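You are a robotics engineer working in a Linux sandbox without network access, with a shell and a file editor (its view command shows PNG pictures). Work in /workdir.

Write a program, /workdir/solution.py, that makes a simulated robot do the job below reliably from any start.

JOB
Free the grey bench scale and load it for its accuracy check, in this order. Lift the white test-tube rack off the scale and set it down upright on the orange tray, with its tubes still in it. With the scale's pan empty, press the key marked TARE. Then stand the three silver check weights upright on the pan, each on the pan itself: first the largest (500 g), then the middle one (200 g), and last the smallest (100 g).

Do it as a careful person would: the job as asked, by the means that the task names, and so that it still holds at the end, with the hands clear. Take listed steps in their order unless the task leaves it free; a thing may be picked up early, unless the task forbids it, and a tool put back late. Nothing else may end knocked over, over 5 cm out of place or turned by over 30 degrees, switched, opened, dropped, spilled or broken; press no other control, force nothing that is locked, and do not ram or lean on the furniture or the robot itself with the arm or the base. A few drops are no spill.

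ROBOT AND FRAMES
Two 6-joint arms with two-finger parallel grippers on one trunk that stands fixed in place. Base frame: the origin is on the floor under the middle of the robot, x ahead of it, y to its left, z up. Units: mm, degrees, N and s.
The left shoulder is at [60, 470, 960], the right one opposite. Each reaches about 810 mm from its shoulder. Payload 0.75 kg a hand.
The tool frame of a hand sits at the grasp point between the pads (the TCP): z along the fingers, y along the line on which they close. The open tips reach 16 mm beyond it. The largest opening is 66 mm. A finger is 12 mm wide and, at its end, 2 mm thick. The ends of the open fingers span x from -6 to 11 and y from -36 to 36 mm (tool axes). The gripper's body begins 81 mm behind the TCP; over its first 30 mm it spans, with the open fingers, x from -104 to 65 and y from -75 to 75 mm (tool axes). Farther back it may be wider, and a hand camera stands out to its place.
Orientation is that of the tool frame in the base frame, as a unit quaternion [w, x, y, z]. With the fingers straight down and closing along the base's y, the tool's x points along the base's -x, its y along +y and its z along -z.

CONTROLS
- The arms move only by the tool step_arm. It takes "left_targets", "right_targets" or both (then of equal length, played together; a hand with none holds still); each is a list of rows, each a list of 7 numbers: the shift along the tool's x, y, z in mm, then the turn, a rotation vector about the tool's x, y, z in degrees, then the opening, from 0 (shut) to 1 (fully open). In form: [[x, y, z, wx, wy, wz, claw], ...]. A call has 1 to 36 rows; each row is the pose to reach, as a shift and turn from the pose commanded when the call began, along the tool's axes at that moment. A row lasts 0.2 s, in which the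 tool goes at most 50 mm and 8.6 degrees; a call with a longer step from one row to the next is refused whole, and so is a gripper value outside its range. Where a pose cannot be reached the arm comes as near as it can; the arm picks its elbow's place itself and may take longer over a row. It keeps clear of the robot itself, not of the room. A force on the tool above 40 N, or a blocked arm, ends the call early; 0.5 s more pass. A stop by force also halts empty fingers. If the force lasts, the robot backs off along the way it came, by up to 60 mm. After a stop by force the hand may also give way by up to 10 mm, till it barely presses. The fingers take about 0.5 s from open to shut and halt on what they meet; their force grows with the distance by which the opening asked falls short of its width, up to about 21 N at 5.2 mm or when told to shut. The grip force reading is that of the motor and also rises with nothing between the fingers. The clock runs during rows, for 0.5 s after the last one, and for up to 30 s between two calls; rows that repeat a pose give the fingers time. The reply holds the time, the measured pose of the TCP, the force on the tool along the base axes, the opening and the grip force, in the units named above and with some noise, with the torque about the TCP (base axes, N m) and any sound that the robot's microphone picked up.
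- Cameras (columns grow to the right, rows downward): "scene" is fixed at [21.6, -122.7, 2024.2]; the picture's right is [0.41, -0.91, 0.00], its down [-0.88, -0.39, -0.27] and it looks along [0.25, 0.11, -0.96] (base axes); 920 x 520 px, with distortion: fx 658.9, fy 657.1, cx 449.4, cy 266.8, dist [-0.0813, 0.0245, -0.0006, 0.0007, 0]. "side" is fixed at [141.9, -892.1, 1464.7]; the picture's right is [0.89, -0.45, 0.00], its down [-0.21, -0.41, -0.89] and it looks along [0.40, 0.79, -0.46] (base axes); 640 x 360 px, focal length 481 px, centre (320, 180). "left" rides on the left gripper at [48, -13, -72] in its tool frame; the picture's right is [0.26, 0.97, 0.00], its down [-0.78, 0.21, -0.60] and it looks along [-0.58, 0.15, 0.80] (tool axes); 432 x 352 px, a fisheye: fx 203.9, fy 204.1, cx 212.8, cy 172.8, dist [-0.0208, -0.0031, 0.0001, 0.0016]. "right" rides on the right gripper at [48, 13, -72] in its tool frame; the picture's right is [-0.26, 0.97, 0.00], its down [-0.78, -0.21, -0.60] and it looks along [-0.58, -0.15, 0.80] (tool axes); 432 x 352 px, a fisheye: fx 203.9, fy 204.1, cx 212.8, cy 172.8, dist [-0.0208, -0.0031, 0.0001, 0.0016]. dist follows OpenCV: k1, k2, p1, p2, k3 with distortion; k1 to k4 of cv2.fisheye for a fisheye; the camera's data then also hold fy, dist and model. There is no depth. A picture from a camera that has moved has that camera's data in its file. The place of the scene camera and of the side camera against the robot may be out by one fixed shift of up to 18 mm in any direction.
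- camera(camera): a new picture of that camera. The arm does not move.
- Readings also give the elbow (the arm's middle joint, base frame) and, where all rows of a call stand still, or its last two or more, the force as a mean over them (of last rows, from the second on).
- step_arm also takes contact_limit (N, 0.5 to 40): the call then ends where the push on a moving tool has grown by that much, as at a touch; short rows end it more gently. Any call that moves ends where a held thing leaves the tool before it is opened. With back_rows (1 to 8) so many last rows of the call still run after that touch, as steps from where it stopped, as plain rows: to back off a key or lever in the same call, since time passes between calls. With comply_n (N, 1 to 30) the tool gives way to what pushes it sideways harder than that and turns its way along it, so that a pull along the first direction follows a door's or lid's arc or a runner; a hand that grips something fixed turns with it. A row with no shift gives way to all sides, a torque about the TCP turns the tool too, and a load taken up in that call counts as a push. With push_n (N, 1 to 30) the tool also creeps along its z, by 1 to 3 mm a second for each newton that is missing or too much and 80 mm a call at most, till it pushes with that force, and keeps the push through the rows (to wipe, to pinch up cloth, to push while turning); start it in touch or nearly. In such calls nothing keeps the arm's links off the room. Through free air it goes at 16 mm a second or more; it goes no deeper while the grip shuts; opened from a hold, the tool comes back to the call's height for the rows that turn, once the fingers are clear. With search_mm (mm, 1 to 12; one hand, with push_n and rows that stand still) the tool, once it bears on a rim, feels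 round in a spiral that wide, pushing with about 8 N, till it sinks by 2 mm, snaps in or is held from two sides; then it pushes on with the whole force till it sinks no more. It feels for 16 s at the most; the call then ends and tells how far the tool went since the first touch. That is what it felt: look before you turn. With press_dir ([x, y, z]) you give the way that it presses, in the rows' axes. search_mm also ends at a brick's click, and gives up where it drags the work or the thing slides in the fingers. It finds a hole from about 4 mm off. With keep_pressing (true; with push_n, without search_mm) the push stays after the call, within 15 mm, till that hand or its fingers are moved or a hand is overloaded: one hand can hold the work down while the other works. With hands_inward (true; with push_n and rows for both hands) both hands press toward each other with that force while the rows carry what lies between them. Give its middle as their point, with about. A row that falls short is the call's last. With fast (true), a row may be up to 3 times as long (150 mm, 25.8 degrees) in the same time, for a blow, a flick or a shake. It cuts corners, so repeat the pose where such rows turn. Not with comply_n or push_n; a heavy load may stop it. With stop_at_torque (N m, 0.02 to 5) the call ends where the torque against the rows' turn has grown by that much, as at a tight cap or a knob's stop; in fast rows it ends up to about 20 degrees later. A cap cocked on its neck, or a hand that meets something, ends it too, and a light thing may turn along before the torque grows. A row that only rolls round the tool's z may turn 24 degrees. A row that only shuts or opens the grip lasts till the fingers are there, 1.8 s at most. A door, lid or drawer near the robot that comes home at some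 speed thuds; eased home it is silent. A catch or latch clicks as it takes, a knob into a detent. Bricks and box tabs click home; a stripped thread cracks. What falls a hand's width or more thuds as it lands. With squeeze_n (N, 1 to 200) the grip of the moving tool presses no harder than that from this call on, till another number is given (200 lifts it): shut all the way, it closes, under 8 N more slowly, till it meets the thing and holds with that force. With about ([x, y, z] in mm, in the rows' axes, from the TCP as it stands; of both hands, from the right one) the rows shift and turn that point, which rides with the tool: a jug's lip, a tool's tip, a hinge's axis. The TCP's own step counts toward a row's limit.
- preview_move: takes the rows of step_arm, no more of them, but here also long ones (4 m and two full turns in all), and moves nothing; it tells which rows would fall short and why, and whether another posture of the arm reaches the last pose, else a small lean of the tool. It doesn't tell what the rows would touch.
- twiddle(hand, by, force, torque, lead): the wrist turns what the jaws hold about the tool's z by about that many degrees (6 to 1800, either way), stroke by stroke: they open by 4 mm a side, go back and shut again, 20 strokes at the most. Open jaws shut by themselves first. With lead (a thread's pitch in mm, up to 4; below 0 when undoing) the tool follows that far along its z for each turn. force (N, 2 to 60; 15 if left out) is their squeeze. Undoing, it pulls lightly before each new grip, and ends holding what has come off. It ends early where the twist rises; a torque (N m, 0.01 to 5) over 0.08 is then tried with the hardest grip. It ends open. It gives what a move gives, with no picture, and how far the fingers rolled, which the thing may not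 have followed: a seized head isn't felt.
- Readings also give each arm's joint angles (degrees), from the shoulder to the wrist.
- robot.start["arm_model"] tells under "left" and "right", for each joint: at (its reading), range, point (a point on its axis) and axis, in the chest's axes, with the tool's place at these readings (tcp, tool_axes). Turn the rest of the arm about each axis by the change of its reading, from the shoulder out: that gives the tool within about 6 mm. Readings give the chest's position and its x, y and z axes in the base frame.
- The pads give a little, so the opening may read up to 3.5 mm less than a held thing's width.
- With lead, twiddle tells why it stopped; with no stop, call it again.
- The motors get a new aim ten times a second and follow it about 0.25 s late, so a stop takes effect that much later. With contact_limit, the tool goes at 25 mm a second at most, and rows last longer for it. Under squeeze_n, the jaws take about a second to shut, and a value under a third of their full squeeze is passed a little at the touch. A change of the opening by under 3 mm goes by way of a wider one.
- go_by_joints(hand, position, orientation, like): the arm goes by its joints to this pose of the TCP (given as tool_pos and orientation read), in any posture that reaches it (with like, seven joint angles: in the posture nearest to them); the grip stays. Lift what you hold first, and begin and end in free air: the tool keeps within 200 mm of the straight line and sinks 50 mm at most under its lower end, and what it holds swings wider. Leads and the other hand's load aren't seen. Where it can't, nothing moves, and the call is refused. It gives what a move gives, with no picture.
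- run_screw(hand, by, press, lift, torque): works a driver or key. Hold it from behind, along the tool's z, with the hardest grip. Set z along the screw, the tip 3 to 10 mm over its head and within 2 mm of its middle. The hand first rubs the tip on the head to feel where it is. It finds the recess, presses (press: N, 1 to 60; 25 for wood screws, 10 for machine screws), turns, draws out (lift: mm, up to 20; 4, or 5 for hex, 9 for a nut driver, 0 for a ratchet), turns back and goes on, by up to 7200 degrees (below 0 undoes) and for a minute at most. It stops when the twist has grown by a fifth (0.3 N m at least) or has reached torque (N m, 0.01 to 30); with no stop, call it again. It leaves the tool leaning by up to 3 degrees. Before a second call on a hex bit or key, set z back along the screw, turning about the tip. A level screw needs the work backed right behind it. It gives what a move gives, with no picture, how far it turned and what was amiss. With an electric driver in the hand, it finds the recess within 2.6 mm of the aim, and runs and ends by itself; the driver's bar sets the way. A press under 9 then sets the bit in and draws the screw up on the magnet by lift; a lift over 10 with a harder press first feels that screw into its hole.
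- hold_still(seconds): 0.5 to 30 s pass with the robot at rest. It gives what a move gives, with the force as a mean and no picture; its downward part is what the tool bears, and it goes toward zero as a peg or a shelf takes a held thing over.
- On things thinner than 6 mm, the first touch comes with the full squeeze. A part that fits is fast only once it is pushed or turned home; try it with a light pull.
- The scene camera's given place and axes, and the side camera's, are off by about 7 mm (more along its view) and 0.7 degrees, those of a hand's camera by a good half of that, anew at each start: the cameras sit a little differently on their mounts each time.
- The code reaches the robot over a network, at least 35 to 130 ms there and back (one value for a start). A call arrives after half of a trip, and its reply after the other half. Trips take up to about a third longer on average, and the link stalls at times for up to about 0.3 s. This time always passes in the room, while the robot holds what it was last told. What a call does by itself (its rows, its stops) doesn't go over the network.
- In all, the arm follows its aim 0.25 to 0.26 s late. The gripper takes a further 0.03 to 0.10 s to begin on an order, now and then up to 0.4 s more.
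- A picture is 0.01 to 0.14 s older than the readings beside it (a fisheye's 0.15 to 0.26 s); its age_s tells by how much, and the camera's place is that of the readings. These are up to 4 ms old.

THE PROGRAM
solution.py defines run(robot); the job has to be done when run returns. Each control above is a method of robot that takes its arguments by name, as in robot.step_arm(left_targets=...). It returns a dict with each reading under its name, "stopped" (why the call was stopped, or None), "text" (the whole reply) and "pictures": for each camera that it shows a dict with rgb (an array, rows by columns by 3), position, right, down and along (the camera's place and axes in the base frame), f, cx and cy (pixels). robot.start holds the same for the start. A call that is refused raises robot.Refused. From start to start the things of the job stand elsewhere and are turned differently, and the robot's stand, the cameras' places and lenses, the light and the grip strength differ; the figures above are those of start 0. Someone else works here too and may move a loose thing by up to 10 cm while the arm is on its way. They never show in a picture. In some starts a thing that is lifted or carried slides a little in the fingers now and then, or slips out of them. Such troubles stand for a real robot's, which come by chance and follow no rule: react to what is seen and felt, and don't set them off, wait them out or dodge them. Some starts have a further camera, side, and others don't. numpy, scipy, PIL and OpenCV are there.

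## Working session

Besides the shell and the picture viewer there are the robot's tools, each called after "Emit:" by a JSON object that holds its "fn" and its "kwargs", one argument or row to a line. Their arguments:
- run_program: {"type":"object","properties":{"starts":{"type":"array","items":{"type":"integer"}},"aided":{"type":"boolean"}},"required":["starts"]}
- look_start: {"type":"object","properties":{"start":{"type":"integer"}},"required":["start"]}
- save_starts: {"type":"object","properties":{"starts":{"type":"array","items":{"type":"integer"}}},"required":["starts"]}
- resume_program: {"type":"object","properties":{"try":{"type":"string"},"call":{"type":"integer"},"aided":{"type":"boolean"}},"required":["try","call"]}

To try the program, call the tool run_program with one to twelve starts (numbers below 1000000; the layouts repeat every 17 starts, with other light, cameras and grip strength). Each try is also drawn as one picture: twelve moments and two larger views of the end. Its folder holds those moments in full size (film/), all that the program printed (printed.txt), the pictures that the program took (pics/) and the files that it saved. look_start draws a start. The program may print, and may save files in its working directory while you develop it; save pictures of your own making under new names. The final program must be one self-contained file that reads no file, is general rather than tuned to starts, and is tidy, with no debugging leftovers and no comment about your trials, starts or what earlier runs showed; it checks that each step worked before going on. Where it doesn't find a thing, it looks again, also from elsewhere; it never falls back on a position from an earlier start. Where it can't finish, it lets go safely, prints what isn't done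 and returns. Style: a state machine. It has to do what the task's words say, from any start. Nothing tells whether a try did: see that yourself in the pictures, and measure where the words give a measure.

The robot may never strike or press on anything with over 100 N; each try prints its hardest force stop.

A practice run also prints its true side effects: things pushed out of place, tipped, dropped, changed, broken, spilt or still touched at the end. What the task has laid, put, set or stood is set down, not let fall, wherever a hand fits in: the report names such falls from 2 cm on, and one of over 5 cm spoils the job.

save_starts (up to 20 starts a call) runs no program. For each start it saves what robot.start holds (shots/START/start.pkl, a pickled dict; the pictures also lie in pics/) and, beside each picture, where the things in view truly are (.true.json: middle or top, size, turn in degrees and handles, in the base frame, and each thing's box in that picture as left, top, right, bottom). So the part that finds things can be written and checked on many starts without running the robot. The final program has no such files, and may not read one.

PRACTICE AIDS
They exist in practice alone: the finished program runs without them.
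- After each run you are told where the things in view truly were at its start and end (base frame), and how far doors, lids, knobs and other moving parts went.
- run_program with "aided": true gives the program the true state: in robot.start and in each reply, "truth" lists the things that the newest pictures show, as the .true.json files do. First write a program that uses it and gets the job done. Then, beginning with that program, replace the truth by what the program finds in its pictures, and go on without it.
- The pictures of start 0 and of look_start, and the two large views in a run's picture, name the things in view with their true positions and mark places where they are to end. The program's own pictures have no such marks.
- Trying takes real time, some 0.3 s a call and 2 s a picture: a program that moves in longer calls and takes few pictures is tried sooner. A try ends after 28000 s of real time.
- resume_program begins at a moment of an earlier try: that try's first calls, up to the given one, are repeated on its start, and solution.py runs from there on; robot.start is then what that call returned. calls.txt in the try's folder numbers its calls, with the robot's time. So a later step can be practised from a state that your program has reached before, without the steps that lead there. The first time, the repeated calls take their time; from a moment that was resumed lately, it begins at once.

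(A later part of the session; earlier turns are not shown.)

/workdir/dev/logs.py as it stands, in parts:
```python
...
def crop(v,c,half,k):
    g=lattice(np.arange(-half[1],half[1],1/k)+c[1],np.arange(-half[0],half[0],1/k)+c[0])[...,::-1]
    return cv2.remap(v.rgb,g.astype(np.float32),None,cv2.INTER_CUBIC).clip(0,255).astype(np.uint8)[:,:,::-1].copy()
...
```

Emit:
{"fn": "run_program", "kwargs": {
  "starts": [2036,2037,2038,2039,2040,2041,2042,2043,2044,2045,2046,2047]
}}

```text
start 2036: the program ran to its end; ended at 528 s after 268 calls; force stops 0; side effects: none; picture: runs/035_start2036/film.png
truly, at the start (base frame, mm): test-tube rack middle [541.0, 180.0, 997.0], turned -180.0 degrees; orange tray middle [533.0, 545.0, 859.0], turned 0.0 degrees; tare key middle [331.0, 111.0, 902.0], slid to -0.0 (shut 0.0, open 2.0); large check weight middle [412.0, -110.0, 884.0], turned -66.0 degrees; scale pan top [511.0, 180.0, 961.0], turned -90.0 degrees; middle check weight middle [588.0, -52.0, 875.0], turned -9.0 degrees; small check weight middle [330.0, 436.0, 870.0], turned -9.0 degrees; tube cap middle [489.0, 150.0, 1079.0], turned -133.0 degrees; tube cap middle [531.0, 190.0, 1079.0], turned 152.0 degrees; empty tube middle [489.0, 150.0, 1024.0], turned -133.0 degrees; scale power key middle [331.0, 255.0, 902.0], slid to -0.0 (shut 0.0, open 2.0); empty tube middle [531.0, 190.0, 1024.0], turned 152.0 degrees; stirring rod middle [305.0, -500.0, 853.0], turned -84.0 degrees; tube cap middle [593.0, 190.0, 1079.0], turned 130.0 degrees; tube cap middle [572.0, 130.0, 1079.0], turned 134.0 degrees; tube cap middle [531.0, 71.0, 1079.0], turned -135.0 degrees
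truly, at the end (base frame, mm): test-tube rack middle [532.0, 544.0, 889.0], turned -180.0 degrees; orange tray middle [533.0, 545.0, 859.0], turned 0.0 degrees; tare key middle [331.0, 111.0, 902.0], slid to -0.0 (shut 0.0, open 2.0); large check weight middle [533.0, 180.0, 996.0], turned -46.0 degrees; scale pan top [511.0, 180.0, 961.0], turned -90.0 degrees; middle check weight middle [453.0, 91.0, 987.0], turned -10.0 degrees; small check weight middle [452.0, 179.0, 982.0], turned -27.0 degrees; sponge middle [315.0, -795.0, 866.0]; spray bottle trigger middle [483.0, -920.0, 1075.0], turned to -0.0 degrees (shut 0.0, open 20.0)
truly, parts that move: tare key slides from 0 (shut) to 2 (open) mm: -0 at the start, -0 to 1.5 on the way, -0 at the end; scale power key slides from 0 (shut) to 2 (open) mm: -0 at the start, -0 to -0 on the way, -0 at the end; cell light button slides from 0 (shut) to 2 (open) mm: -0 at the start, -0 to -0 on the way, -0 at the end; top drawer slides from 0 (shut) to 475 (open) mm: 0 at the start, 0 to 0 on the way, 0 at the end; second drawer slides from 0 (shut) to 475 (open) mm: 0 at the start, 0 to 0 on the way, 0 at the end; vortex mixer key slides from 0 (shut) to 2 (open) mm: -0 at the start, -0 to -0 on the way, -0 at the end; spray bottle trigger turns from 0 (shut) to 20 (open) degrees: -0 at the start, -0 to -0 on the way, -0 at the end; vortex cup slides from 0 (shut) to 3 (open) mm: -0 at the start, -0 to -0 on the way, -0 at the end
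The scale is tared and loaded.

start 2037: the program ran to its end; ended at 453 s after 242 calls; force stops 0; side effects: none; picture: runs/035_start2037/film.png
truly, at the start (base frame, mm): test-tube rack middle [510.0, -161.0, 997.0], turned 180.0 degrees; orange tray middle [500.0, 169.0, 859.0], turned 0.0 degrees; tare key middle [300.0, -230.0, 902.0], slid to -0.0 (shut 0.0, open 2.0); large check weight middle [396.0, -475.0, 884.0], turned 120.0 degrees; scale pan top [480.0, -161.0, 961.0], turned -90.0 degrees; middle check weight middle [455.0, -473.0, 875.0], turned -161.0 degrees; small check weight middle [364.0, 202.0, 870.0], turned -35.0 degrees; tube cap middle [458.0, -191.0, 1079.0], turned -133.0 degrees; tube cap middle [500.0, -270.0, 1079.0], turned -135.0 degrees; empty tube middle [458.0, -191.0, 1024.0], turned -133.0 degrees; waste tube middle [500.0, -270.0, 1024.0], turned -135.0 degrees; tube cap middle [500.0, -151.0, 1079.0], turned 152.0 degrees; tube cap middle [541.0, -211.0, 1079.0], turned 134.0 degrees; empty tube middle [500.0, -151.0, 1024.0], turned 152.0 degrees; balance tube middle [541.0, -211.0, 1024.0], turned 134.0 degrees; tube cap middle [562.0, -151.0, 1079.0], turned 130.0 degrees
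truly, at the end (base frame, mm): test-tube rack middle [501.0, 163.0, 889.0], turned -180.0 degrees; orange tray middle [500.0, 169.0, 859.0], turned 0.0 degrees; tare key middle [300.0, -230.0, 902.0], slid to -0.0 (shut 0.0, open 2.0); large check weight middle [501.0, -205.0, 996.0], turned 143.0 degrees; scale pan top [480.0, -161.0, 961.0], turned -90.0 degrees; middle check weight middle [420.0, -161.0, 987.0], turned -138.0 degrees; small check weight middle [424.0, -76.0, 982.0], turned -103.0 degrees
truly, parts that move: tare key slides from 0 (shut) to 2 (open) mm: -0 at the start, -0 to 1.5 on the way, -0 at the end; scale power key slides from 0 (shut) to 2 (open) mm: -0 at the start, -0 to -0 on the way, -0 at the end; cell light button slides from 0 (shut) to 2 (open) mm: -0 at the start, -0 to -0 on the way, -0 at the end; top drawer slides from 0 (shut) to 475 (open) mm: 0 at the start, 0 to 0 on the way, 0 at the end; second drawer slides from 0 (shut) to 475 (open) mm: 0 at the start, 0 to 0 on the way, 0 at the end
The scale is tared and loaded.

start 2038: the program ran to its end; ended at 472 s after 244 calls; force stops 0; side effects: none; picture: runs/035_start2038/film.png
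truly, at the start (base frame, mm): test-tube rack middle [510.0, 188.0, 997.0], turned -180.0 degrees; orange tray middle [528.0, 528.0, 859.0], turned -173.0 degrees; tare key middle [300.0, 119.0, 902.0], slid to -0.0 (shut 0.0, open 2.0); large check weight middle [316.0, -2.0, 884.0], turned 95.0 degrees; scale pan top [480.0, 188.0, 961.0], turned -90.0 degrees; middle check weight middle [520.0, -61.0, 875.0], turned -95.0 degrees; small check weight middle [347.0, 501.0, 870.0], turned -78.0 degrees; tube cap middle [458.0, 158.0, 1079.0], turned -133.0 degrees; tube cap middle [500.0, 198.0, 1079.0], turned 152.0 degrees; empty tube middle [458.0, 158.0, 1024.0], turned -133.0 degrees; scale power key middle [300.0, 263.0, 902.0], slid to -0.0 (shut 0.0, open 2.0); empty tube middle [500.0, 198.0, 1024.0], turned 152.0 degrees; tube cap middle [562.0, 198.0, 1079.0], turned 130.0 degrees; tube cap middle [541.0, 138.0, 1079.0], turned 134.0 degrees; tube cap middle [500.0, 79.0, 1079.0], turned -135.0 degrees; stirring rod middle [355.0, -650.0, 853.0], turned -84.0 degrees
truly, at the end (base frame, mm): test-tube rack middle [528.0, 523.0, 889.0], turned -173.0 degrees; orange tray middle [528.0, 528.0, 859.0], turned -173.0 degrees; tare key middle [300.0, 119.0, 902.0], slid to -0.0 (shut 0.0, open 2.0); large check weight middle [498.0, 98.0, 996.0], turned 55.0 degrees; scale pan top [480.0, 188.0, 961.0], turned -90.0 degrees; middle check weight middle [420.0, 97.0, 987.0], turned -139.0 degrees; small check weight middle [462.0, 186.0, 982.0], turned -123.0 degrees; stirring rod middle [355.0, -650.0, 853.0], turned -84.0 degrees
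truly, parts that move: tare key slides from 0 (shut) to 2 (open) mm: -0 at the start, -0 to 1.5 on the way, -0 at the end; scale power key slides from 0 (shut) to 2 (open) mm: -0 at the start, -0 to -0 on the way, -0 at the end; cell light button slides from 0 (shut) to 2 (open) mm: -0 at the start, -0 to -0 on the way, -0 at the end; top drawer slides from 0 (shut) to 475 (open) mm: 0 at the start, 0 to 0 on the way, 0 at the end; second drawer slides from 0 (shut) to 475 (open) mm: 0 at the start, 0 to 0 on the way, 0 at the end
The scale is tared and loaded.

start 2039: the program ran to its end; ended at 440 s after 224 calls; force stops 0; side effects: none; picture: runs/035_start2039/film.png
truly, at the start (base frame, mm): test-tube rack middle [460.0, -103.0, 997.0], turned -180.0 degrees; orange tray middle [515.0, 253.0, 859.0], turned 174.0 degrees; tare key middle [250.0, -172.0, 902.0], slid to -0.0 (shut 0.0, open 2.0); large check weight middle [476.0, -369.0, 884.0], turned 69.0 degrees; scale pan top [430.0, -103.0, 961.0], turned -90.0 degrees; middle check weight middle [562.0, -425.0, 875.0], turned 101.0 degrees; small check weight middle [288.0, 140.0, 870.0], turned -34.0 degrees; tube cap middle [408.0, -133.0, 1079.0], turned -133.0 degrees; tube cap middle [450.0, -212.0, 1079.0], turned -135.0 degrees; empty tube middle [408.0, -133.0, 1024.0], turned -133.0 degrees; tube cap middle [450.0, -93.0, 1079.0], turned 152.0 degrees; waste tube middle [450.0, -212.0, 1024.0], turned -135.0 degrees; tube cap middle [491.0, -153.0, 1079.0], turned 134.0 degrees; empty tube middle [450.0, -93.0, 1024.0], turned 152.0 degrees; balance tube middle [491.0, -153.0, 1024.0], turned 134.0 degrees; tube cap middle [512.0, -93.0, 1079.0], turned 130.0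 degrees
truly, at the end (base frame, mm): test-tube rack middle [515.0, 252.0, 889.0], turned 174.0 degrees; orange tray middle [515.0, 253.0, 859.0], turned 174.0 degrees; tare key middle [250.0, -172.0, 902.0], slid to -0.0 (shut 0.0, open 2.0); large check weight middle [448.0, -55.0, 996.0], turned 115.0 degrees; scale pan top [430.0, -103.0, 961.0], turned -90.0 degrees; middle check weight middle [409.0, -147.0, 987.0], turned 146.0 degrees; small check weight middle [372.0, -13.0, 982.0], turned -32.0 degrees; stirring rod middle [305.0, -900.0, 853.0], turned -84.0 degrees
truly, parts that move: tare key slides from 0 (shut) to 2 (open) mm: -0 at the start, -0 to 1.5 on the way, -0 at the end; scale power key slides from 0 (shut) to 2 (open) mm: -0 at the start, -0 to -0 on the way, -0 at the end; cell light button slides from 0 (shut) to 2 (open) mm: -0 at the start, -0 to -0 on the way, -0 at the end; top drawer slides from 0 (shut) to 475 (open) mm: 0 at the start, 0 to 0 on the way, 0 at the end; vortex mixer key slides from 0 (shut) to 2 (open) mm: -0 at the start, -0 to -0 on the way, -0 at the end; vortex cup slides from 0 (shut) to 3 (open) mm: -0 at the start, -0 to -0 on the way, -0 at the end
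The scale is tared and loaded.

start 2040: the program ran to its end; ended at 470 s after 241 calls; force stops 0; side effects: none; picture: runs/035_start2040/film.png
truly, at the start (base frame, mm): test-tube rack middle [510.0, -158.0, 997.0], turned 180.0 degrees; orange tray middle [508.0, 254.0, 859.0], turned -99.0 degrees; tare key middle [300.0, -227.0, 902.0], slid to -0.0 (shut 0.0, open 2.0); large check weight middle [531.0, -424.0, 884.0], turned -43.0 degrees; scale pan top [480.0, -158.0, 961.0], turned -90.0 degrees; middle check weight middle [611.0, -437.0, 875.0], turned -29.0 degrees; small check weight middle [329.0, 75.0, 870.0], turned -156.0 degrees; tube cap middle [458.0, -188.0, 1079.0], turned -133.0 degrees; tube cap middle [500.0, -267.0, 1079.0], turned -135.0 degrees; empty tube middle [458.0, -188.0, 1024.0], turned -133.0 degrees; waste tube middle [500.0, -267.0, 1024.0], turned -135.0 degrees; tube cap middle [500.0, -148.0, 1079.0], turned 152.0 degrees; tube cap middle [541.0, -208.0, 1079.0], turned 134.0 degrees; empty tube middle [500.0, -148.0, 1024.0], turned 152.0 degrees; balance tube middle [541.0, -208.0, 1024.0], turned 134.0 degrees; tube cap middle [562.0, -148.0, 1079.0], turned 130.0 degrees
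truly, at the end (base frame, mm): test-tube rack middle [512.0, 248.0, 889.0], turned -99.0 degrees; orange tray middle [508.0, 254.0, 859.0], turned -99.0 degrees; tare key middle [300.0, -227.0, 902.0], slid to -0.0 (shut 0.0, open 2.0); large check weight middle [502.0, -247.0, 996.0], turned -21.0 degrees; scale pan top [480.0, -158.0, 961.0], turned -90.0 degrees; middle check weight middle [422.0, -246.0, 987.0], turned -6.0 degrees; small check weight middle [461.0, -112.0, 982.0], turned -156.0 degrees
truly, parts that move: tare key slides from 0 (shut) to 2 (open) mm: -0 at the start, -0 to 1.5 on the way, -0 at the end; scale power key slides from 0 (shut) to 2 (open) mm: -0 at the start, -0 to -0 on the way, -0 at the end; cell light button slides from 0 (shut) to 2 (open) mm: -0 at the start, -0 to -0 on the way, -0 at the end; top drawer slides from 0 (shut) to 475 (open) mm: 0 at the start, 0 to 0 on the way, 0 at the end; vortex mixer key slides from 0 (shut) to 2 (open) mm: -0 at the start, -0 to -0 on the way, -0 at the end
The scale is tared and loaded.

start 2041: the program ran to its end; ended at 491 s after 257 calls; force stops 0; side effects: none; picture: runs/035_start2041/film.png
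truly, at the start (base frame, mm): test-tube rack middle [460.0, -165.0, 997.0], turned 180.0 degrees; orange tray middle [458.0, 274.0, 859.0], turned -172.0 degrees; tare key middle [250.0, -234.0, 902.0], slid to -0.0 (shut 0.0, open 2.0); large check weight middle [361.0, -480.0, 884.0], turned 101.0 degrees; scale pan top [430.0, -165.0, 961.0], turned -90.0 degrees; middle check weight middle [622.0, -425.0, 875.0], turned 16.0 degrees; small check weight middle [316.0, 68.0, 870.0], turned 95.0 degrees; tube cap middle [408.0, -195.0, 1079.0], turned -133.0 degrees; tube cap middle [450.0, -274.0, 1079.0], turned -135.0 degrees; empty tube middle [408.0, -195.0, 1024.0], turned -133.0 degrees; waste tube middle [450.0, -274.0, 1024.0], turned -135.0 degrees; tube cap middle [450.0, -155.0, 1079.0], turned 152.0 degrees; tube cap middle [491.0, -215.0, 1079.0], turned 134.0 degrees; empty tube middle [450.0, -155.0, 1024.0], turned 152.0 degrees; balance tube middle [491.0, -215.0, 1024.0], turned 134.0 degrees; tube cap middle [512.0, -155.0, 1079.0], turned 130.0 degrees
truly, at the end (base frame, mm): test-tube rack middle [458.0, 269.0, 889.0], turned -171.0 degrees; orange tray middle [458.0, 274.0, 859.0], turned -172.0 degrees; tare key middle [250.0, -234.0, 902.0], slid to -0.0 (shut 0.0, open 2.0); large check weight middle [450.0, -74.0, 996.0], turned -169.0 degrees; scale pan top [430.0, -165.0, 961.0], turned -90.0 degrees; middle check weight middle [371.0, -73.0, 987.0], turned 84.0 degrees; small check weight middle [453.0, -163.0, 982.0], turned 115.0 degrees; stirring rod middle [305.0, -800.0, 853.0], turned -84.0 degrees
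truly, parts that move: tare key slides from 0 (shut) to 2 (open) mm: -0 at the start, -0 to 1.5 on the way, -0 at the end; scale power key slides from 0 (shut) to 2 (open) mm: -0 at the start, -0 to -0 on the way, -0 at the end; cell light button slides from 0 (shut) to 2 (open) mm: -0 at the start, -0 to -0 on the way, -0 at the end; top drawer slides from 0 (shut) to 475 (open) mm: 0 at the start, 0 to 0 on the way, 0 at the end; second drawer slides from 0 (shut) to 475 (open) mm: 0 at the start, 0 to 0 on the way, 0 at the end; vortex mixer key slides from 0 (shut) to 2 (open) mm: -0 at the start, -0 to -0 on the way, -0 at the end; third drawer slides from 0 (shut) to 475 (open) mm: 0 at the start, 0 to 0 on the way, 0 at the end; vortex cup slides from 0 (shut) to 3 (open) mm: -0 at the start, -0 to -0 on the way, -0 at the end
The scale is tared and loaded.

start 2042: the program ran to its end; ended at 633 s after 311 calls; force stops 0; side effects: none; picture: runs/035_start2042/film.png
truly, at the start (base frame, mm): test-tube rack middle [460.0, -214.0, 997.0], turned 180.0 degrees; orange tray middle [484.0, 168.0, 859.0], turned 94.0 degrees; tare key middle [250.0, -283.0, 902.0], slid to -0.0 (shut 0.0, open 2.0); large check weight middle [398.0, -549.0, 884.0], turned -111.0 degrees; scale pan top [430.0, -214.0, 961.0], turned -90.0 degrees; middle check weight middle [455.0, -481.0, 875.0], turned 35.0 degrees; small check weight middle [294.0, 75.0, 870.0], turned 45.0 degrees; tube cap middle [408.0, -244.0, 1079.0], turned -133.0 degrees; tube cap middle [450.0, -323.0, 1079.0], turned -135.0 degrees; empty tube middle [408.0, -244.0, 1024.0], turned -133.0 degrees; tube cap middle [450.0, -204.0, 1079.0], turned 152.0 degrees; waste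 tube middle [450.0, -323.0, 1024.0], turned -135.0 degrees; tube cap middle [491.0, -264.0, 1079.0], turned 134.0 degrees; empty tube middle [450.0, -204.0, 1024.0], turned 152.0 degrees; balance tube middle [491.0, -264.0, 1024.0], turned 134.0 degrees; tube cap middle [512.0, -204.0, 1079.0], turned 130.0 degrees
truly, at the end (base frame, mm): test-tube rack middle [486.0, 167.0, 889.0], turned -86.0 degrees; orange tray middle [484.0, 168.0, 859.0], turned 94.0 degrees; tare key middle [250.0, -283.0, 902.0], slid to -0.0 (shut 0.0, open 2.0); large check weight middle [450.0, -213.0, 996.0], turned -66.0 degrees; middle check weight middle [449.0, -304.0, 987.0], turned 35.0 degrees; small check weight middle [373.0, -212.0, 982.0], turned 22.0 degrees
truly, parts that move: tare key slides from 0 (shut) to 2 (open) mm: -0 at the start, -0 to 1.5 on the way, -0 at the end; scale power key slides from 0 (shut) to 2 (open) mm: -0 at the start, -0 to -0 on the way, -0 at the end; monitor power button slides from 0 (shut) to 2 (open) mm: -0 at the start, -0 to -0 on the way, -0 at the end; cell light button slides from 0 (shut) to 2 (open) mm: -0 at the start, -0 to -0 on the way, -0 at the end; top drawer slides from 0 (shut) to 475 (open) mm: 0 at the start, 0 to 0 on the way, 0 at the end; second drawer slides from 0 (shut) to 475 (open) mm: 0 at the start, 0 to 0 on the way, 0 at the end; vortex mixer key slides from 0 (shut) to 2 (open) mm: -0 at the start, -0 to -0 on the way, -0 at the end; vortex cup slides from 0 (shut) to 3 (open) mm: -0 at the start, -0 to -0 on the way, -0 at the end
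find_weights: weights not found: large
The scale is tared and loaded.

start 2043: the program ran to its end; ended at 738 s after 362 calls; force stops 0; side effects: none; picture: runs/035_start2043/film.png
truly, at the start (base frame, mm): test-tube rack middle [460.0, -317.0, 997.0], turned 180.0 degrees; orange tray middle [411.0, 121.0, 859.0], turned 133.0 degrees; tare key middle [250.0, -386.0, 902.0], slid to -0.0 (shut 0.0, open 2.0); large check weight middle [473.0, -532.0, 884.0], turned -73.0 degrees; scale pan top [430.0, -317.0, 961.0], turned -90.0 degrees; middle check weight middle [472.0, -665.0, 875.0], turned 125.0 degrees; small check weight middle [323.0, -133.0, 870.0], turned -1.0 degrees; tube cap middle [408.0, -347.0, 1079.0], turned -133.0 degrees; tube cap middle [450.0, -307.0, 1079.0], turned 152.0 degrees; empty tube middle [408.0, -347.0, 1024.0], turned -133.0 degrees; tube cap middle [450.0, -426.0, 1079.0], turned -135.0 degrees; empty tube middle [450.0, -307.0, 1024.0], turned 152.0 degrees; tube cap middle [491.0, -367.0, 1079.0], turned 134.0 degrees; waste tube middle [450.0, -426.0, 1024.0], turned -135.0 degrees; tube cap middle [512.0, -307.0, 1079.0], turned 130.0 degrees; balance tube middle [491.0, -367.0, 1024.0], turned 134.0 degrees
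truly, at the end (base frame, mm): test-tube rack middle [405.0, 119.0, 889.0], turned 133.0 degrees; orange tray middle [411.0, 121.0, 859.0], turned 133.0 degrees; tare key middle [250.0, -386.0, 902.0], slid to -0.0 (shut 0.0, open 2.0); large check weight middle [450.0, -406.0, 996.0], turned -120.0 degrees; scale pan top [430.0, -317.0, 961.0], turned -90.0 degrees; middle check weight middle [411.0, -228.0, 987.0], turned 59.0 degrees; small check weight middle [414.0, -315.0, 982.0], turned 88.0 degrees; stirring rod middle [305.0, -900.0, 853.0], turned -84.0 degrees
truly, parts that move: tare key slides from 0 (shut) to 2 (open) mm: -0 at the start, -0 to 1.5 on the way, -0 at the end; scale power key slides from 0 (shut) to 2 (open) mm: -0 at the start, -0 to -0 on the way, -0 at the end; cell light button slides from 0 (shut) to 2 (open) mm: -0 at the start, -0 to -0 on the way, -0 at the end; top drawer slides from 0 (shut) to 475 (open) mm: 0 at the start, 0 to 0 on the way, 0 at the end; vortex mixer key slides from 0 (shut) to 2 (open) mm: -0 at the start, -0 to -0 on the way, -0 at the end; second drawer slides from 0 (shut) to 475 (open) mm: 0 at the start, 0 to 0 on the way, 0 at the end; vortex cup slides from 0 (shut) to 3 (open) mm: -0 at the start, -0 to -0 on the way, -0 at the end
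take_weight: the middle weight is not where it was seen
carry_weight: the right hand stopped in row 6 (right hand): the held thing left the tool; the commanded pose is now the measured one
carry_weight: the right hand stopped in row 6 (right hand): the held thing left the tool; the commanded pose is now the measured one
carry_weight: the load of the right hand slipped
The scale is tared and loaded.

start 2044: the program ran to its end; ended at 480 s after 251 calls; force stops 0; side effects: none; picture: runs/035_start2044/film.png
truly, at the start (base frame, mm): test-tube rack middle [510.0, -320.0, 997.0], turned 180.0 degrees; orange tray middle [514.0, 121.0, 859.0], turned -80.0 degrees; tare key middle [300.0, -389.0, 902.0], slid to -0.0 (shut 0.0, open 2.0); large check weight middle [545.0, -528.0, 884.0], turned -107.0 degrees; scale pan top [480.0, -320.0, 961.0], turned -90.0 degrees; middle check weight middle [644.0, -579.0, 875.0], turned -78.0 degrees; small check weight middle [426.0, -143.0, 870.0], turned 26.0 degrees; tube cap middle [458.0, -350.0, 1079.0], turned -133.0 degrees; tube cap middle [500.0, -429.0, 1079.0], turned -135.0 degrees; empty tube middle [458.0, -350.0, 1024.0], turned -133.0 degrees; tube cap middle [500.0, -310.0, 1079.0], turned 152.0 degrees; tube cap middle [541.0, -370.0, 1079.0], turned 134.0 degrees; waste tube middle [500.0, -429.0, 1024.0], turned -135.0 degrees; empty tube middle [500.0, -310.0, 1024.0], turned 152.0 degrees; tube cap middle [562.0, -310.0, 1079.0], turned 130.0 degrees; balance tube middle [541.0, -370.0, 1024.0], turned 134.0 degrees
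truly, at the end (base frame, mm): test-tube rack middle [514.0, 118.0, 889.0], turned -80.0 degrees; orange tray middle [514.0, 121.0, 859.0], turned -80.0 degrees; tare key middle [300.0, -389.0, 902.0], slid to -0.0 (shut 0.0, open 2.0); large check weight middle [498.0, -398.0, 996.0], turned -149.0 degrees; scale pan top [480.0, -320.0, 961.0], turned -90.0 degrees; middle check weight middle [422.0, -399.0, 987.0], turned -55.0 degrees; small check weight middle [504.0, -265.0, 982.0], turned 93.0 degrees
truly, parts that move: tare key slides from 0 (shut) to 2 (open) mm: -0 at the start, -0 to 1.5 on the way, -0 at the end; scale power key slides from 0 (shut) to 2 (open) mm: -0 at the start, -0 to -0 on the way, -0 at the end; monitor power button slides from 0 (shut) to 2 (open) mm: -0 at the start, -0 to -0 on the way, -0 at the end; cell light button slides from 0 (shut) to 2 (open) mm: -0 at the start, -0 to -0 on the way, -0 at the end; top drawer slides from 0 (shut) to 475 (open) mm: 0 at the start, 0 to 0 on the way, 0 at the end; vortex mixer key slides from 0 (shut) to 2 (open) mm: -0 at the start, -0 to -0 on the way, -0 at the end; vortex cup slides from 0 (shut) to 3 (open) mm: -0 at the start, -0 to -0 on the way, -0 at the end
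The scale is tared and loaded.

start 2045: the program ran to its end; ended at 504 s after 267 calls; force stops 0; side effects: none; picture: runs/035_start2045/film.png
truly, at the start (base frame, mm): test-tube rack middle [410.0, -233.0, 997.0], turned -180.0 degrees; orange tray middle [365.0, 227.0, 859.0], turned -148.0 degrees; tare key middle [200.0, -302.0, 902.0], slid to -0.0 (shut 0.0, open 2.0); large check weight middle [290.0, -524.0, 884.0], turned 30.0 degrees; scale pan top [380.0, -233.0, 961.0], turned -90.0 degrees; middle check weight middle [462.0, -574.0, 875.0], turned 119.0 degrees; small check weight middle [372.0, -16.0, 870.0], turned 40.0 degrees; tube cap middle [358.0, -263.0, 1079.0], turned -133.0 degrees; tube cap middle [400.0, -342.0, 1079.0], turned -135.0 degrees; empty tube middle [358.0, -263.0, 1024.0], turned -133.0 degrees; tube cap middle [400.0, -223.0, 1079.0], turned 152.0 degrees; waste tube middle [400.0, -342.0, 1024.0], turned -135.0 degrees; tube cap middle [441.0, -283.0, 1079.0], turned 134.0 degrees; empty tube middle [400.0, -223.0, 1024.0], turned 152.0 degrees; balance tube middle [441.0, -283.0, 1024.0], turned 134.0 degrees; tube cap middle [462.0, -223.0, 1079.0], turned 130.0 degrees
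truly, at the end (base frame, mm): test-tube rack middle [365.0, 226.0, 889.0], turned -148.0 degrees; orange tray middle [365.0, 227.0, 859.0], turned -148.0 degrees; tare key middle [200.0, -302.0, 902.0], slid to -0.0 (shut 0.0, open 2.0); large check weight middle [404.0, -324.0, 996.0], turned 70.0 degrees; scale pan top [380.0, -233.0, 961.0], turned -90.0 degrees; middle check weight middle [406.0, -189.0, 987.0], turned 162.0 degrees; small check weight middle [325.0, -230.0, 982.0], turned 107.0 degrees; stirring rod middle [255.0, -950.0, 853.0], turned -84.0 degrees
truly, parts that move: tare key slides from 0 (shut) to 2 (open) mm: -0 at the start, -0 to 1.5 on the way, -0 at the end; scale power key slides from 0 (shut) to 2 (open) mm: -0 at the start, -0 to -0 on the way, -0 at the end; cell light button slides from 0 (shut) to 2 (open) mm: -0 at the start, -0 to -0 on the way, -0 at the end; top drawer slides from 0 (shut) to 475 (open) mm: 0 at the start, 0 to 0 on the way, 0 at the end; second drawer slides from 0 (shut) to 475 (open) mm: 0 at the start, 0 to 0 on the way, 0 at the end; vortex cup slides from 0 (shut) to 3 (open) mm: -0 at the start, -0 to -0 on the way, -0 at the end
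carry_weight: the right hand stopped in row 6 (right hand): the held thing left the tool; the commanded pose is now the measured one
The scale is tared and loaded.

start 2046: the program ran to its end; ended at 688 s after 357 calls; force stops 0; side effects: tube spent tipped; tube spent was pushed out of place; tube spent/cap was dropped, not set down; tube spent was dropped, not set down; picture: runs/035_start2046/film.png
truly, at the start (base frame, mm): test-tube rack middle [510.0, -140.0, 997.0], turned -180.0 degrees; orange tray middle [500.0, 190.0, 859.0], turned 0.0 degrees; tare key middle [300.0, -209.0, 902.0], slid to -0.0 (shut 0.0, open 2.0); large check weight middle [341.0, -362.0, 884.0], turned -48.0 degrees; scale pan top [480.0, -140.0, 961.0], turned -90.0 degrees; middle check weight middle [500.0, -339.0, 875.0], turned -61.0 degrees; small check weight middle [347.0, 122.0, 870.0], turned -149.0 degrees; tube cap middle [458.0, -170.0, 1079.0], turned -133.0 degrees; tube cap middle [500.0, -249.0, 1079.0], turned -135.0 degrees; empty tube middle [458.0, -170.0, 1024.0], turned -133.0 degrees; tube cap middle [500.0, -130.0, 1079.0], turned 152.0 degrees; waste tube middle [500.0, -249.0, 1024.0], turned -135.0 degrees; tube cap middle [541.0, -190.0, 1079.0], turned 134.0 degrees; empty tube middle [500.0, -130.0, 1024.0], turned 152.0 degrees; balance tube middle [541.0, -190.0, 1024.0], turned 134.0 degrees; tube cap middle [562.0, -130.0, 1079.0], turned 130.0 degrees
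truly, at the end (base frame, mm): test-tube rack middle [499.0, 189.0, 889.0], turned -179.0 degrees; orange tray middle [500.0, 190.0, 859.0], turned 0.0 degrees; tare key middle [300.0, -209.0, 902.0], slid to -0.0 (shut 0.0, open 2.0); large check weight middle [497.0, -51.0, 996.0], turned -139.0 degrees; scale pan top [480.0, -140.0, 961.0], turned -90.0 degrees; middle check weight middle [421.0, -48.0, 987.0], turned -89.0 degrees; small check weight middle [503.0, -137.0, 982.0], turned -145.0 degrees; stirring rod middle [355.0, -750.0, 853.0], turned -84.0 degrees
truly, parts that move: tare key slides from 0 (shut) to 2 (open) mm: -0 at the start, -0 to 1.5 on the way, -0 at the end; scale power key slides from 0 (shut) to 2 (open) mm: -0 at the start, -0 to -0 on the way, -0 at the end; cell light button slides from 0 (shut) to 2 (open) mm: -0 at the start, -0 to -0 on the way, -0 at the end; top drawer slides from 0 (shut) to 475 (open) mm: 0 at the start, 0 to 0 on the way, 0 at the end; second drawer slides from 0 (shut) to 475 (open) mm: 0 at the start, 0 to 0 on the way, 0 at the end; vortex mixer key slides from 0 (shut) to 2 (open) mm: -0 at the start, -0 to -0 on the way, -0 at the end; vortex cup slides from 0 (shut) to 3 (open) mm: -0 at the start, -0 to -0 on the way, -0 at the end
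carry_rack: the right hand cannot reach that far
carry_rack: the right hand stopped in row 6 (right hand): the held thing left the tool; the commanded pose is now the measured one
carry_rack: the right hand stopped in row 6 (right hand): the held thing left the tool; the commanded pose is now the measured one
Not done: keeping the tubes in the rack (1 no longer seen there)

start 2047: the program ran to its end; ended at 564 s after 304 calls; force stops 0; side effects: none; picture: runs/035_start2047/film.png
truly, at the start (base frame, mm): test-tube rack middle [510.0, -252.0, 997.0], turned 180.0 degrees; orange tray middle [560.0, 193.0, 859.0], turned 166.0 degrees; tare key middle [300.0, -321.0, 902.0], slid to -0.0 (shut 0.0, open 2.0); large check weight middle [540.0, -528.0, 884.0], turned 90.0 degrees; scale pan top [480.0, -252.0, 961.0], turned -90.0 degrees; middle check weight middle [651.0, -512.0, 875.0], turned 103.0 degrees; small check weight middle [320.0, 75.0, 870.0], turned -145.0 degrees; tube cap middle [458.0, -282.0, 1079.0], turned -133.0 degrees; empty tube middle [458.0, -282.0, 1024.0], turned -133.0 degrees; tube cap middle [500.0, -361.0, 1079.0], turned -135.0 degrees; tube cap middle [500.0, -242.0, 1079.0], turned 152.0 degrees; waste tube middle [500.0, -361.0, 1024.0], turned -135.0 degrees; tube cap middle [541.0, -302.0, 1079.0], turned 134.0 degrees; empty tube middle [500.0, -242.0, 1024.0], turned 152.0 degrees; balance tube middle [541.0, -302.0, 1024.0], turned 134.0 degrees; tube cap middle [562.0, -242.0, 1079.0], turned 130.0 degrees
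truly, at the end (base frame, mm): test-tube rack middle [558.0, 192.0, 889.0], turned 166.0 degrees; orange tray middle [560.0, 193.0, 859.0], turned 166.0 degrees; tare key middle [300.0, -321.0, 902.0], slid to -0.0 (shut 0.0, open 2.0); large check weight middle [495.0, -342.0, 996.0], turned 110.0 degrees; scale pan top [480.0, -252.0, 961.0], turned -90.0 degrees; middle check weight middle [500.0, -206.0, 987.0], turned 102.0 degrees; small check weight middle [422.0, -251.0, 982.0], turned 164.0 degrees; stirring rod middle [355.0, -800.0, 853.0], turned -84.0 degrees
truly, parts that move: tare key slides from 0 (shut) to 2 (open) mm: -0 at the start, -0 to 1.5 on the way, -0 at the end; scale power key slides from 0 (shut) to 2 (open) mm: -0 at the start, -0 to -0 on the way, -0 at the end; cell light button slides from 0 (shut) to 2 (open) mm: -0 at the start, -0 to -0 on the way, -0 at the end; top drawer slides from 0 (shut) to 475 (open) mm: 0 at the start, 0 to 0 on the way, 0 at the end; vortex mixer key slides from 0 (shut) to 2 (open) mm: -0 at the start, -0 to -0 on the way, -0 at the end; vortex cup slides from 0 (shut) to 3 (open) mm: -0 at the start, -0 to -0 on the way, -0 at the end; second drawer slides from 0 (shut) to 475 (open) mm: 0 at the start, 0 to 0 on the way, 0 at the end
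take_weight: the middle weight is not where it was seen
carry_weight: the load of the right hand slipped
The scale is tared and loaded.
```

View /workdir/runs/035_start2046/film.png

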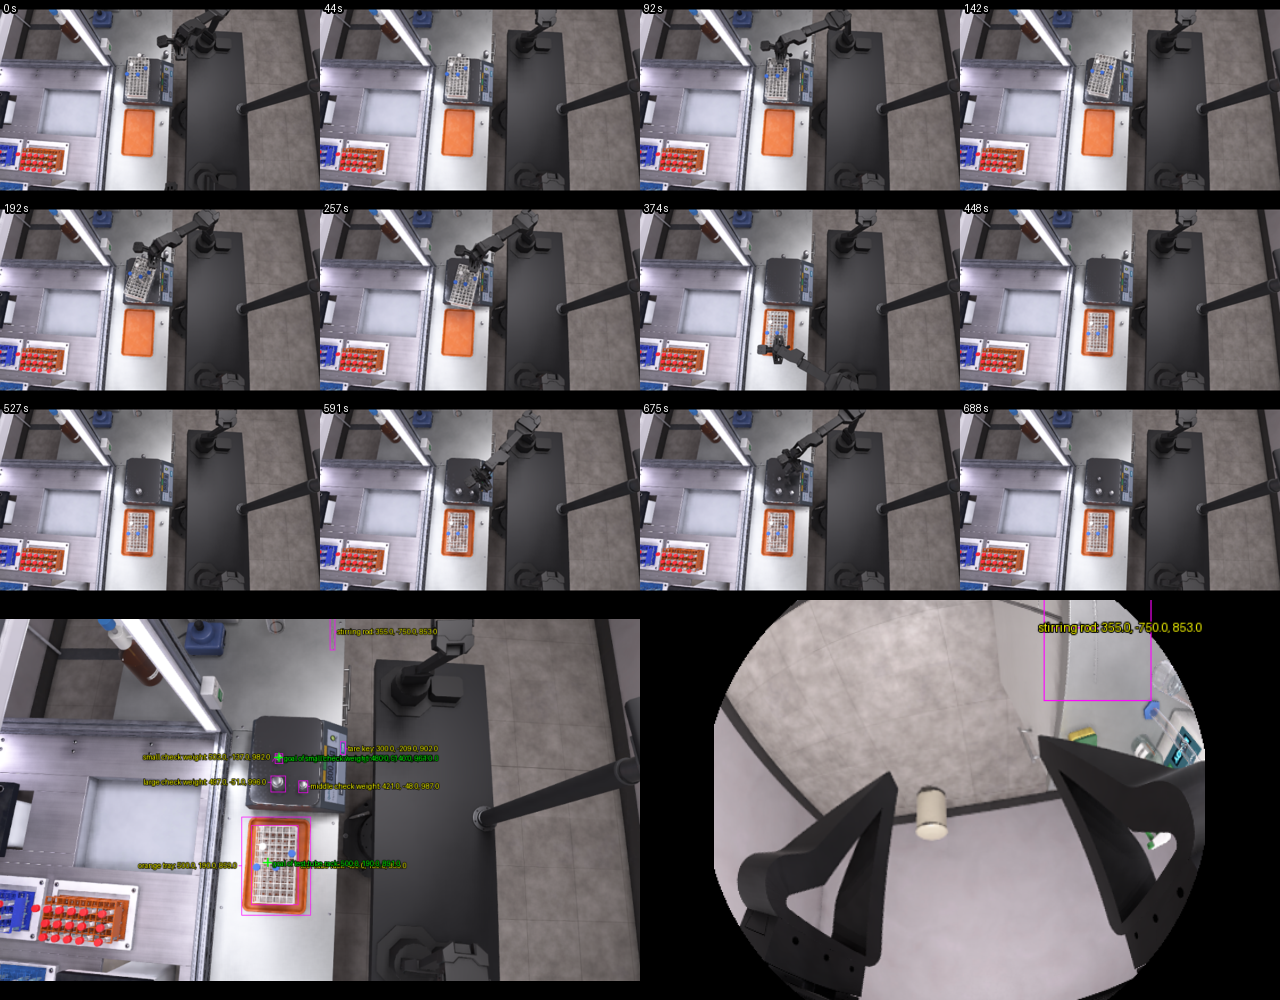

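```bash
cd /workdir; ls runs/035_start2046/pics/*.png | sed 's#.*/##' | tr '\n' ' '; echo; sed -n 20,150p runs/035_start2046/calls.txt | awk '{printf "%s:%s%s ",$1,$2,($4=="camera"?"C":"")}'; echo; cat dev/solution_wrap.py | head -120
```

```text
000_left.png 000_right.png 000_scene.png 000_side.png 005_scene.png 006_scene.png 009_left.png 012_scene.png 015_right.png 019_right.png 025_right.png 030_right.png 038_right.png 040_right.png 051_right.png 052_right.png 065_right.png 066_scene.png 071_scene.png 072_scene.png 076_right.png 081_right.png 085_right.png 087_right.png 089_right.png 095_right.png 098_right.png 105_scene.png 106_scene.png 110_right.png 112_right.png 119_right.png 127_right.png 133_right.png 138_right.png 140_right.png 147_scene.png 148_scene.png 151_right.png 156_right.png 160_right.png 166_right.png 172_right.png 176_right.png 178_right.png 181_right.png 185_left.png 187_left.png 190_left.png 193_left.png 196_left.png 207_left.png 209_left.png 217_scene.png 218_left.png 222_left.png 224_left.png 235_left.png 238_scene.png 239_scene.png 241_right.png 260_scene.png 261_scene.png 265_right.png 269_right.png 303_scene.png 304_scene.png 308_right.png 310_right.png 346_scene.png 347_scene.png 351_right.png 355_right.png 394_scene.png 395_scene.png 
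20:75.5 21:76.5 22:76.6C 23:78.8 24:79.8 25:80.8 26:81.8 27:82.8 28:83.8 29:83.8C 30:85.5 31:85.6C 32:87.2 33:89.4 34:91.5 35:92.5 36:93.5 37:94.5 38:95.5 39:96.5 40:96.5C 41:98.1C 42:104.4 43:106.0 44:108.2 45:110.2 46:112.0 47:113.8 48:115.6 49:117.0 50:117.0C 51:131.4C 52:134.0 53:141.6 54:143.2 55:143.3C 56:149.3C 57:155.1 58:161.7 59:161.8C 60:164.3 61:165.3 62:166.3 63:167.3 64:167.4C 65:169.8 66:170.8 67:170.9C 68:172.8 69:172.9C 70:174.7 71:174.8C 72:176.3 73:178.5 74:180.1 75:181.1 76:181.2C 77:182.6 78:183.6 79:183.7C 80:187.6 81:189.4 82:192.2 83:199.2 84:200.8 85:200.9C 86:206.2C 87:211.6 88:218.2 89:218.3C 90:220.9 91:221.0C 92:223.4 93:224.4 94:225.4 95:226.4 96:227.4 97:228.4 98:228.5C 99:230.4 100:231.4 101:232.4 102:233.4 103:234.4 104:235.4 105:235.5C 106:237.0 107:238.0 108:239.0 109:240.0 110:241.0 111:241.1C 112:242.8 113:245.0 114:246.6 115:246.7C 116:248.0 117:248.1C 118:252.7 119:254.5 120:257.3 121:264.2 122:266.0 123:266.1C 124:270.6C 125:276.6 126:283.6 127:283.7C 128:286.4 129:287.4 130:288.4 131:288.5C 132:290.9 133:291.9 134:292.9 135:293.0C 136:294.9 137:295.9 138:296.9 139:297.9 140:298.9 141:299.0C 142:300.7 143:301.7 144:302.7 145:303.7 146:303.8C 147:305.4 148:307.4 149:309.2 150:309.2C 
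import sys
sys.path.insert(0, "/workdir/dev")
from wrap import run
```

```bash
cd /workdir; python - <<'EOF'
from PIL import Image, ImageDraw
P='runs/035_start2046/pics/'
names='038_right 040_right 051_right 052_right 065_right 066_scene 071_scene 076_right 081_right'.split()
sheet=Image.new('RGB',(432*3,352*3))
for k,n in enumerate(names):
    im=Image.open(P+n+'.png').convert('RGB')
    if 'scene' in n: im=im.crop((300,20,560,232+20)).resize((432,352),Image.LANCZOS)
    ImageDraw.Draw(im).text((3,3),n,fill=(255,0,255)); sheet.paste(im,(k%3*432,k//3*352))
sheet.save('dev/b.png')
EOF
cat runs/035_start2046/pics/051_right.json | head -c 900; echo; cat dev/wrap.py
```

```text
{"position": [438.2, -226.0, 1121.8], "right": [0.3014, 0.9485, 0.0975], "down": [0.5998, -0.2682, 0.7539], "along": [0.7412, -0.1687, -0.6497], "f": 203.9, "cx": 212.8, "cy": 172.8, "fy": 204.1, "dist": [-0.0208, -0.0031, 0.0001, 0.0016], "model": "fisheye", "age_s": 0.204}
"""dev wrapper: runs main.Job unchanged, logging pictures (and truth, when aided) for offline study"""
import sys,pickle,time,traceback; sys.path.insert(0,'/workdir/dev')
import main
from main import *
LOG=[]; TH={}; N=[0]; STATE=['']; STEPS=[]
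def note(rep):
    for t in rep.get('truth') or []: TH[t['name']]=t
import json,os,copy
CFG=json.load(open('/workdir/dev/cfg.json')); JOB=[None]; SNAP={}
def sabotage(s,k):
    """dev only: lets the load go part way through a carry"""
    job=JOB[0]; (key,rows),=k.items(); h=job.holder
    todo=CFG.get('drop',{})
    if h is None or STATE[0] not in('carry_weight','carry_rack') or len(rows)<9: return
    name=h.load.name+('_'+h.name if h.load.name=='rack' else '')
    if name not in todo: return
    f=todo.pop(name)
    if f<0: f=np.random.default_rng(int(abs(sum(s.start['left_joint angles'])+sum(s.start['right_tool_pos']))*100)+len(name)+int(-f)).uniform(.2,.75)
    i=int(len(rows)*f); print('  sabotage',name,'call',N[0]+1,'row',i,'of',len(rows))
    for r in rows[i:i+2]: r[6]=min(1,(h.width+9)/66)
def misplace(job,state,robot):
    """dev only: spoils what the job believes of the tray or the rack, as if it had been moved"""
    rng=np.random.default_rng(int(abs(sum(robot.start['left_joint angles'])+sum(robot.start['right_tool_pos']))*100))
    todo=CFG.get('shift')
    if not todo: return
    thing,when,dist=todo[rng.integers(len(todo))]
    if when!=state: return
    a=rng.uniform(0,6.3); d=dist*rng.uniform(.5,1); yaw=rng.uniform(-15,15); del CFG['shift']
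    print('  misplace',thing,when,round(d*np.cos(a)),round(d*np.sin(a)),round(yaw))
    old=getattr(job.room,thing); new=shift(d*np.cos(a),d*np.sin(a),0)@old@turn(0,0,yaw); setattr(job.room,thing,new)
    if thing=='tray' and when=='set_rack':
        job.goal=(*job.goal[:2],new@inverse(old)@job.goal[2])
        job.travel(job.holder,shift(0,0,45)@job.goal[2]@inverse(job.holder.load.held),100)
class Rob:
    def __init__(s,r): s.r=r; s.start=r.start; s.Refused=r.Refused; note(r.start)
    def step_arm(s,**k):
        sabotage(s,k)
        r=s.r.step_arm(**k); N[0]+=1
        STEPS.append(dict(n=N[0],state=STATE[0],**{a:b for a,b in r.items() if a not in('pictures','truth')}))
        if r.get('heard') and STATE[0]!='press_tare': print('  !',N[0],STATE[0],r['heard'])
        if 'short' in r['text'] or 'would meet' in r['text']: print('  !',N[0],STATE[0],[l[:110] for l in r['text'].split('\n') if 'short' in l or 'would meet' in l][:1])
        return r
    def camera(s,**k):
        r=s.r.camera(**k); N[0]+=1; note(r); s.pic=r['pictures'][k['camera']]; return r
class Old:
    def __init__(s,r): s.start=pickle.load(open('/workdir/shots/0/start.pkl','rb'))
def snap(job,name):
    rb=job.link.robot; job.link.robot=None; bd=job.backdrop
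    if bd is not None:
        job.backdrop=copy.copy(bd); job.backdrop.rgb=job.backdrop.clear=None; job.backdrop.grey=bd.grey.astype(np.uint8)
    SNAP[N[0]]=(name,pickle.dumps(job)); job.link.robot=rb; job.backdrop=bd
def run(robot):
    rb=Rob(robot); first=None
    if CFG.get('resume'):
        run_,n=CFG['resume']; first,blob=pickle.load(open(f'/workdir/runs/{run_}/snap.pkl','rb'))[n]
        job=pickle.loads(blob); job.link.robot=rb; N[0]=n
        if 'left_tool_pos' in robot.start: job.link.readings=robot.start
        rb.start=job.link.readings
        for k,v in vars(Job(Old(run_))).items():
            if k not in vars(job): setattr(job,k,v)
        vars(job.room).setdefault('post',None)
    else: job=Job(rb); pickle.dump(robot.start,open('start.pkl','wb'))
    JOB[0]=job
    import copy
    def entry(**k): LOG.append(dict(tag=STATE[0],pic=rb.pic,truth=dict(TH),n=N[0],room=copy.deepcopy(vars(job.room)),**k))
    look=Hand.look; scene=Job.scene_view
    def look2(h,*a,**k):
        v=look(h,*a,**k); entry(hand=h.name,pose=v.pose,tool=h.tool,width=h.width,load=copy.deepcopy(h.load and vars(h.load)),bias=h.bias.copy(),shoulder=h.shoulder.copy()); return v
    learn=Hand.learn; ls=main.least_squares
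    def learn2(h,name,*a):
        def ls2(*a,**k): r=ls(*a,**k); MIS.append((name,round(float(np.abs(r.fun).max()),1))); return r
        main.least_squares=ls2
        try: return learn(h,name,*a)
        finally: main.least_squares=ls
    Hand.learn=learn2; MIS=[]
    def scene2(j):
        v=scene(j); entry(hand=None,pose=v.pose); return v
    Hand.look=look2; Job.scene_view=scene2; trace=[]
    def wrap_state(name):
        f=getattr(Job,name)
        def g(j):
            misplace(j,name,robot)
            STATE[0]=name; snap(j,name); trace.append(f'{name}@{N[0]}')
            try: return f(j)
            except Trouble: print(f'[{N[0]}]',end=' '); raise
            except ValueError: print(traceback.format_exc()[-600:]); raise
        g.__name__=name; setattr(Job,name,g); return name,f
    old=[wrap_state(n) for n in dir(Job) if n in ('survey find_weights find_post take_rack carry_rack pass_rack set_rack find_tray press_tare take_weight carry_weight set_weight recover start_over').split()]
    try:
        if first:
            sv=Job.survey; once=[getattr(job,first)]
            def survey(): del job.survey; return once[0]
            job.survey=survey
        job.run()
    except Exception: print(traceback.format_exc()[-900:])
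    finally:
        Hand.look=look; Job.scene_view=scene; Hand.learn=learn
        for n,f in old: setattr(Job,n,f)
    print('calls',N[0]); open('trace.txt','w').write(' '.join(trace)+'\n'+str(MIS))
    pickle.dump(SNAP,open('snap.pkl','wb')); pickle.dump(LOG,open('log.pkl','wb')); pickle.dump(STEPS,open('steps.pkl','wb'))
```

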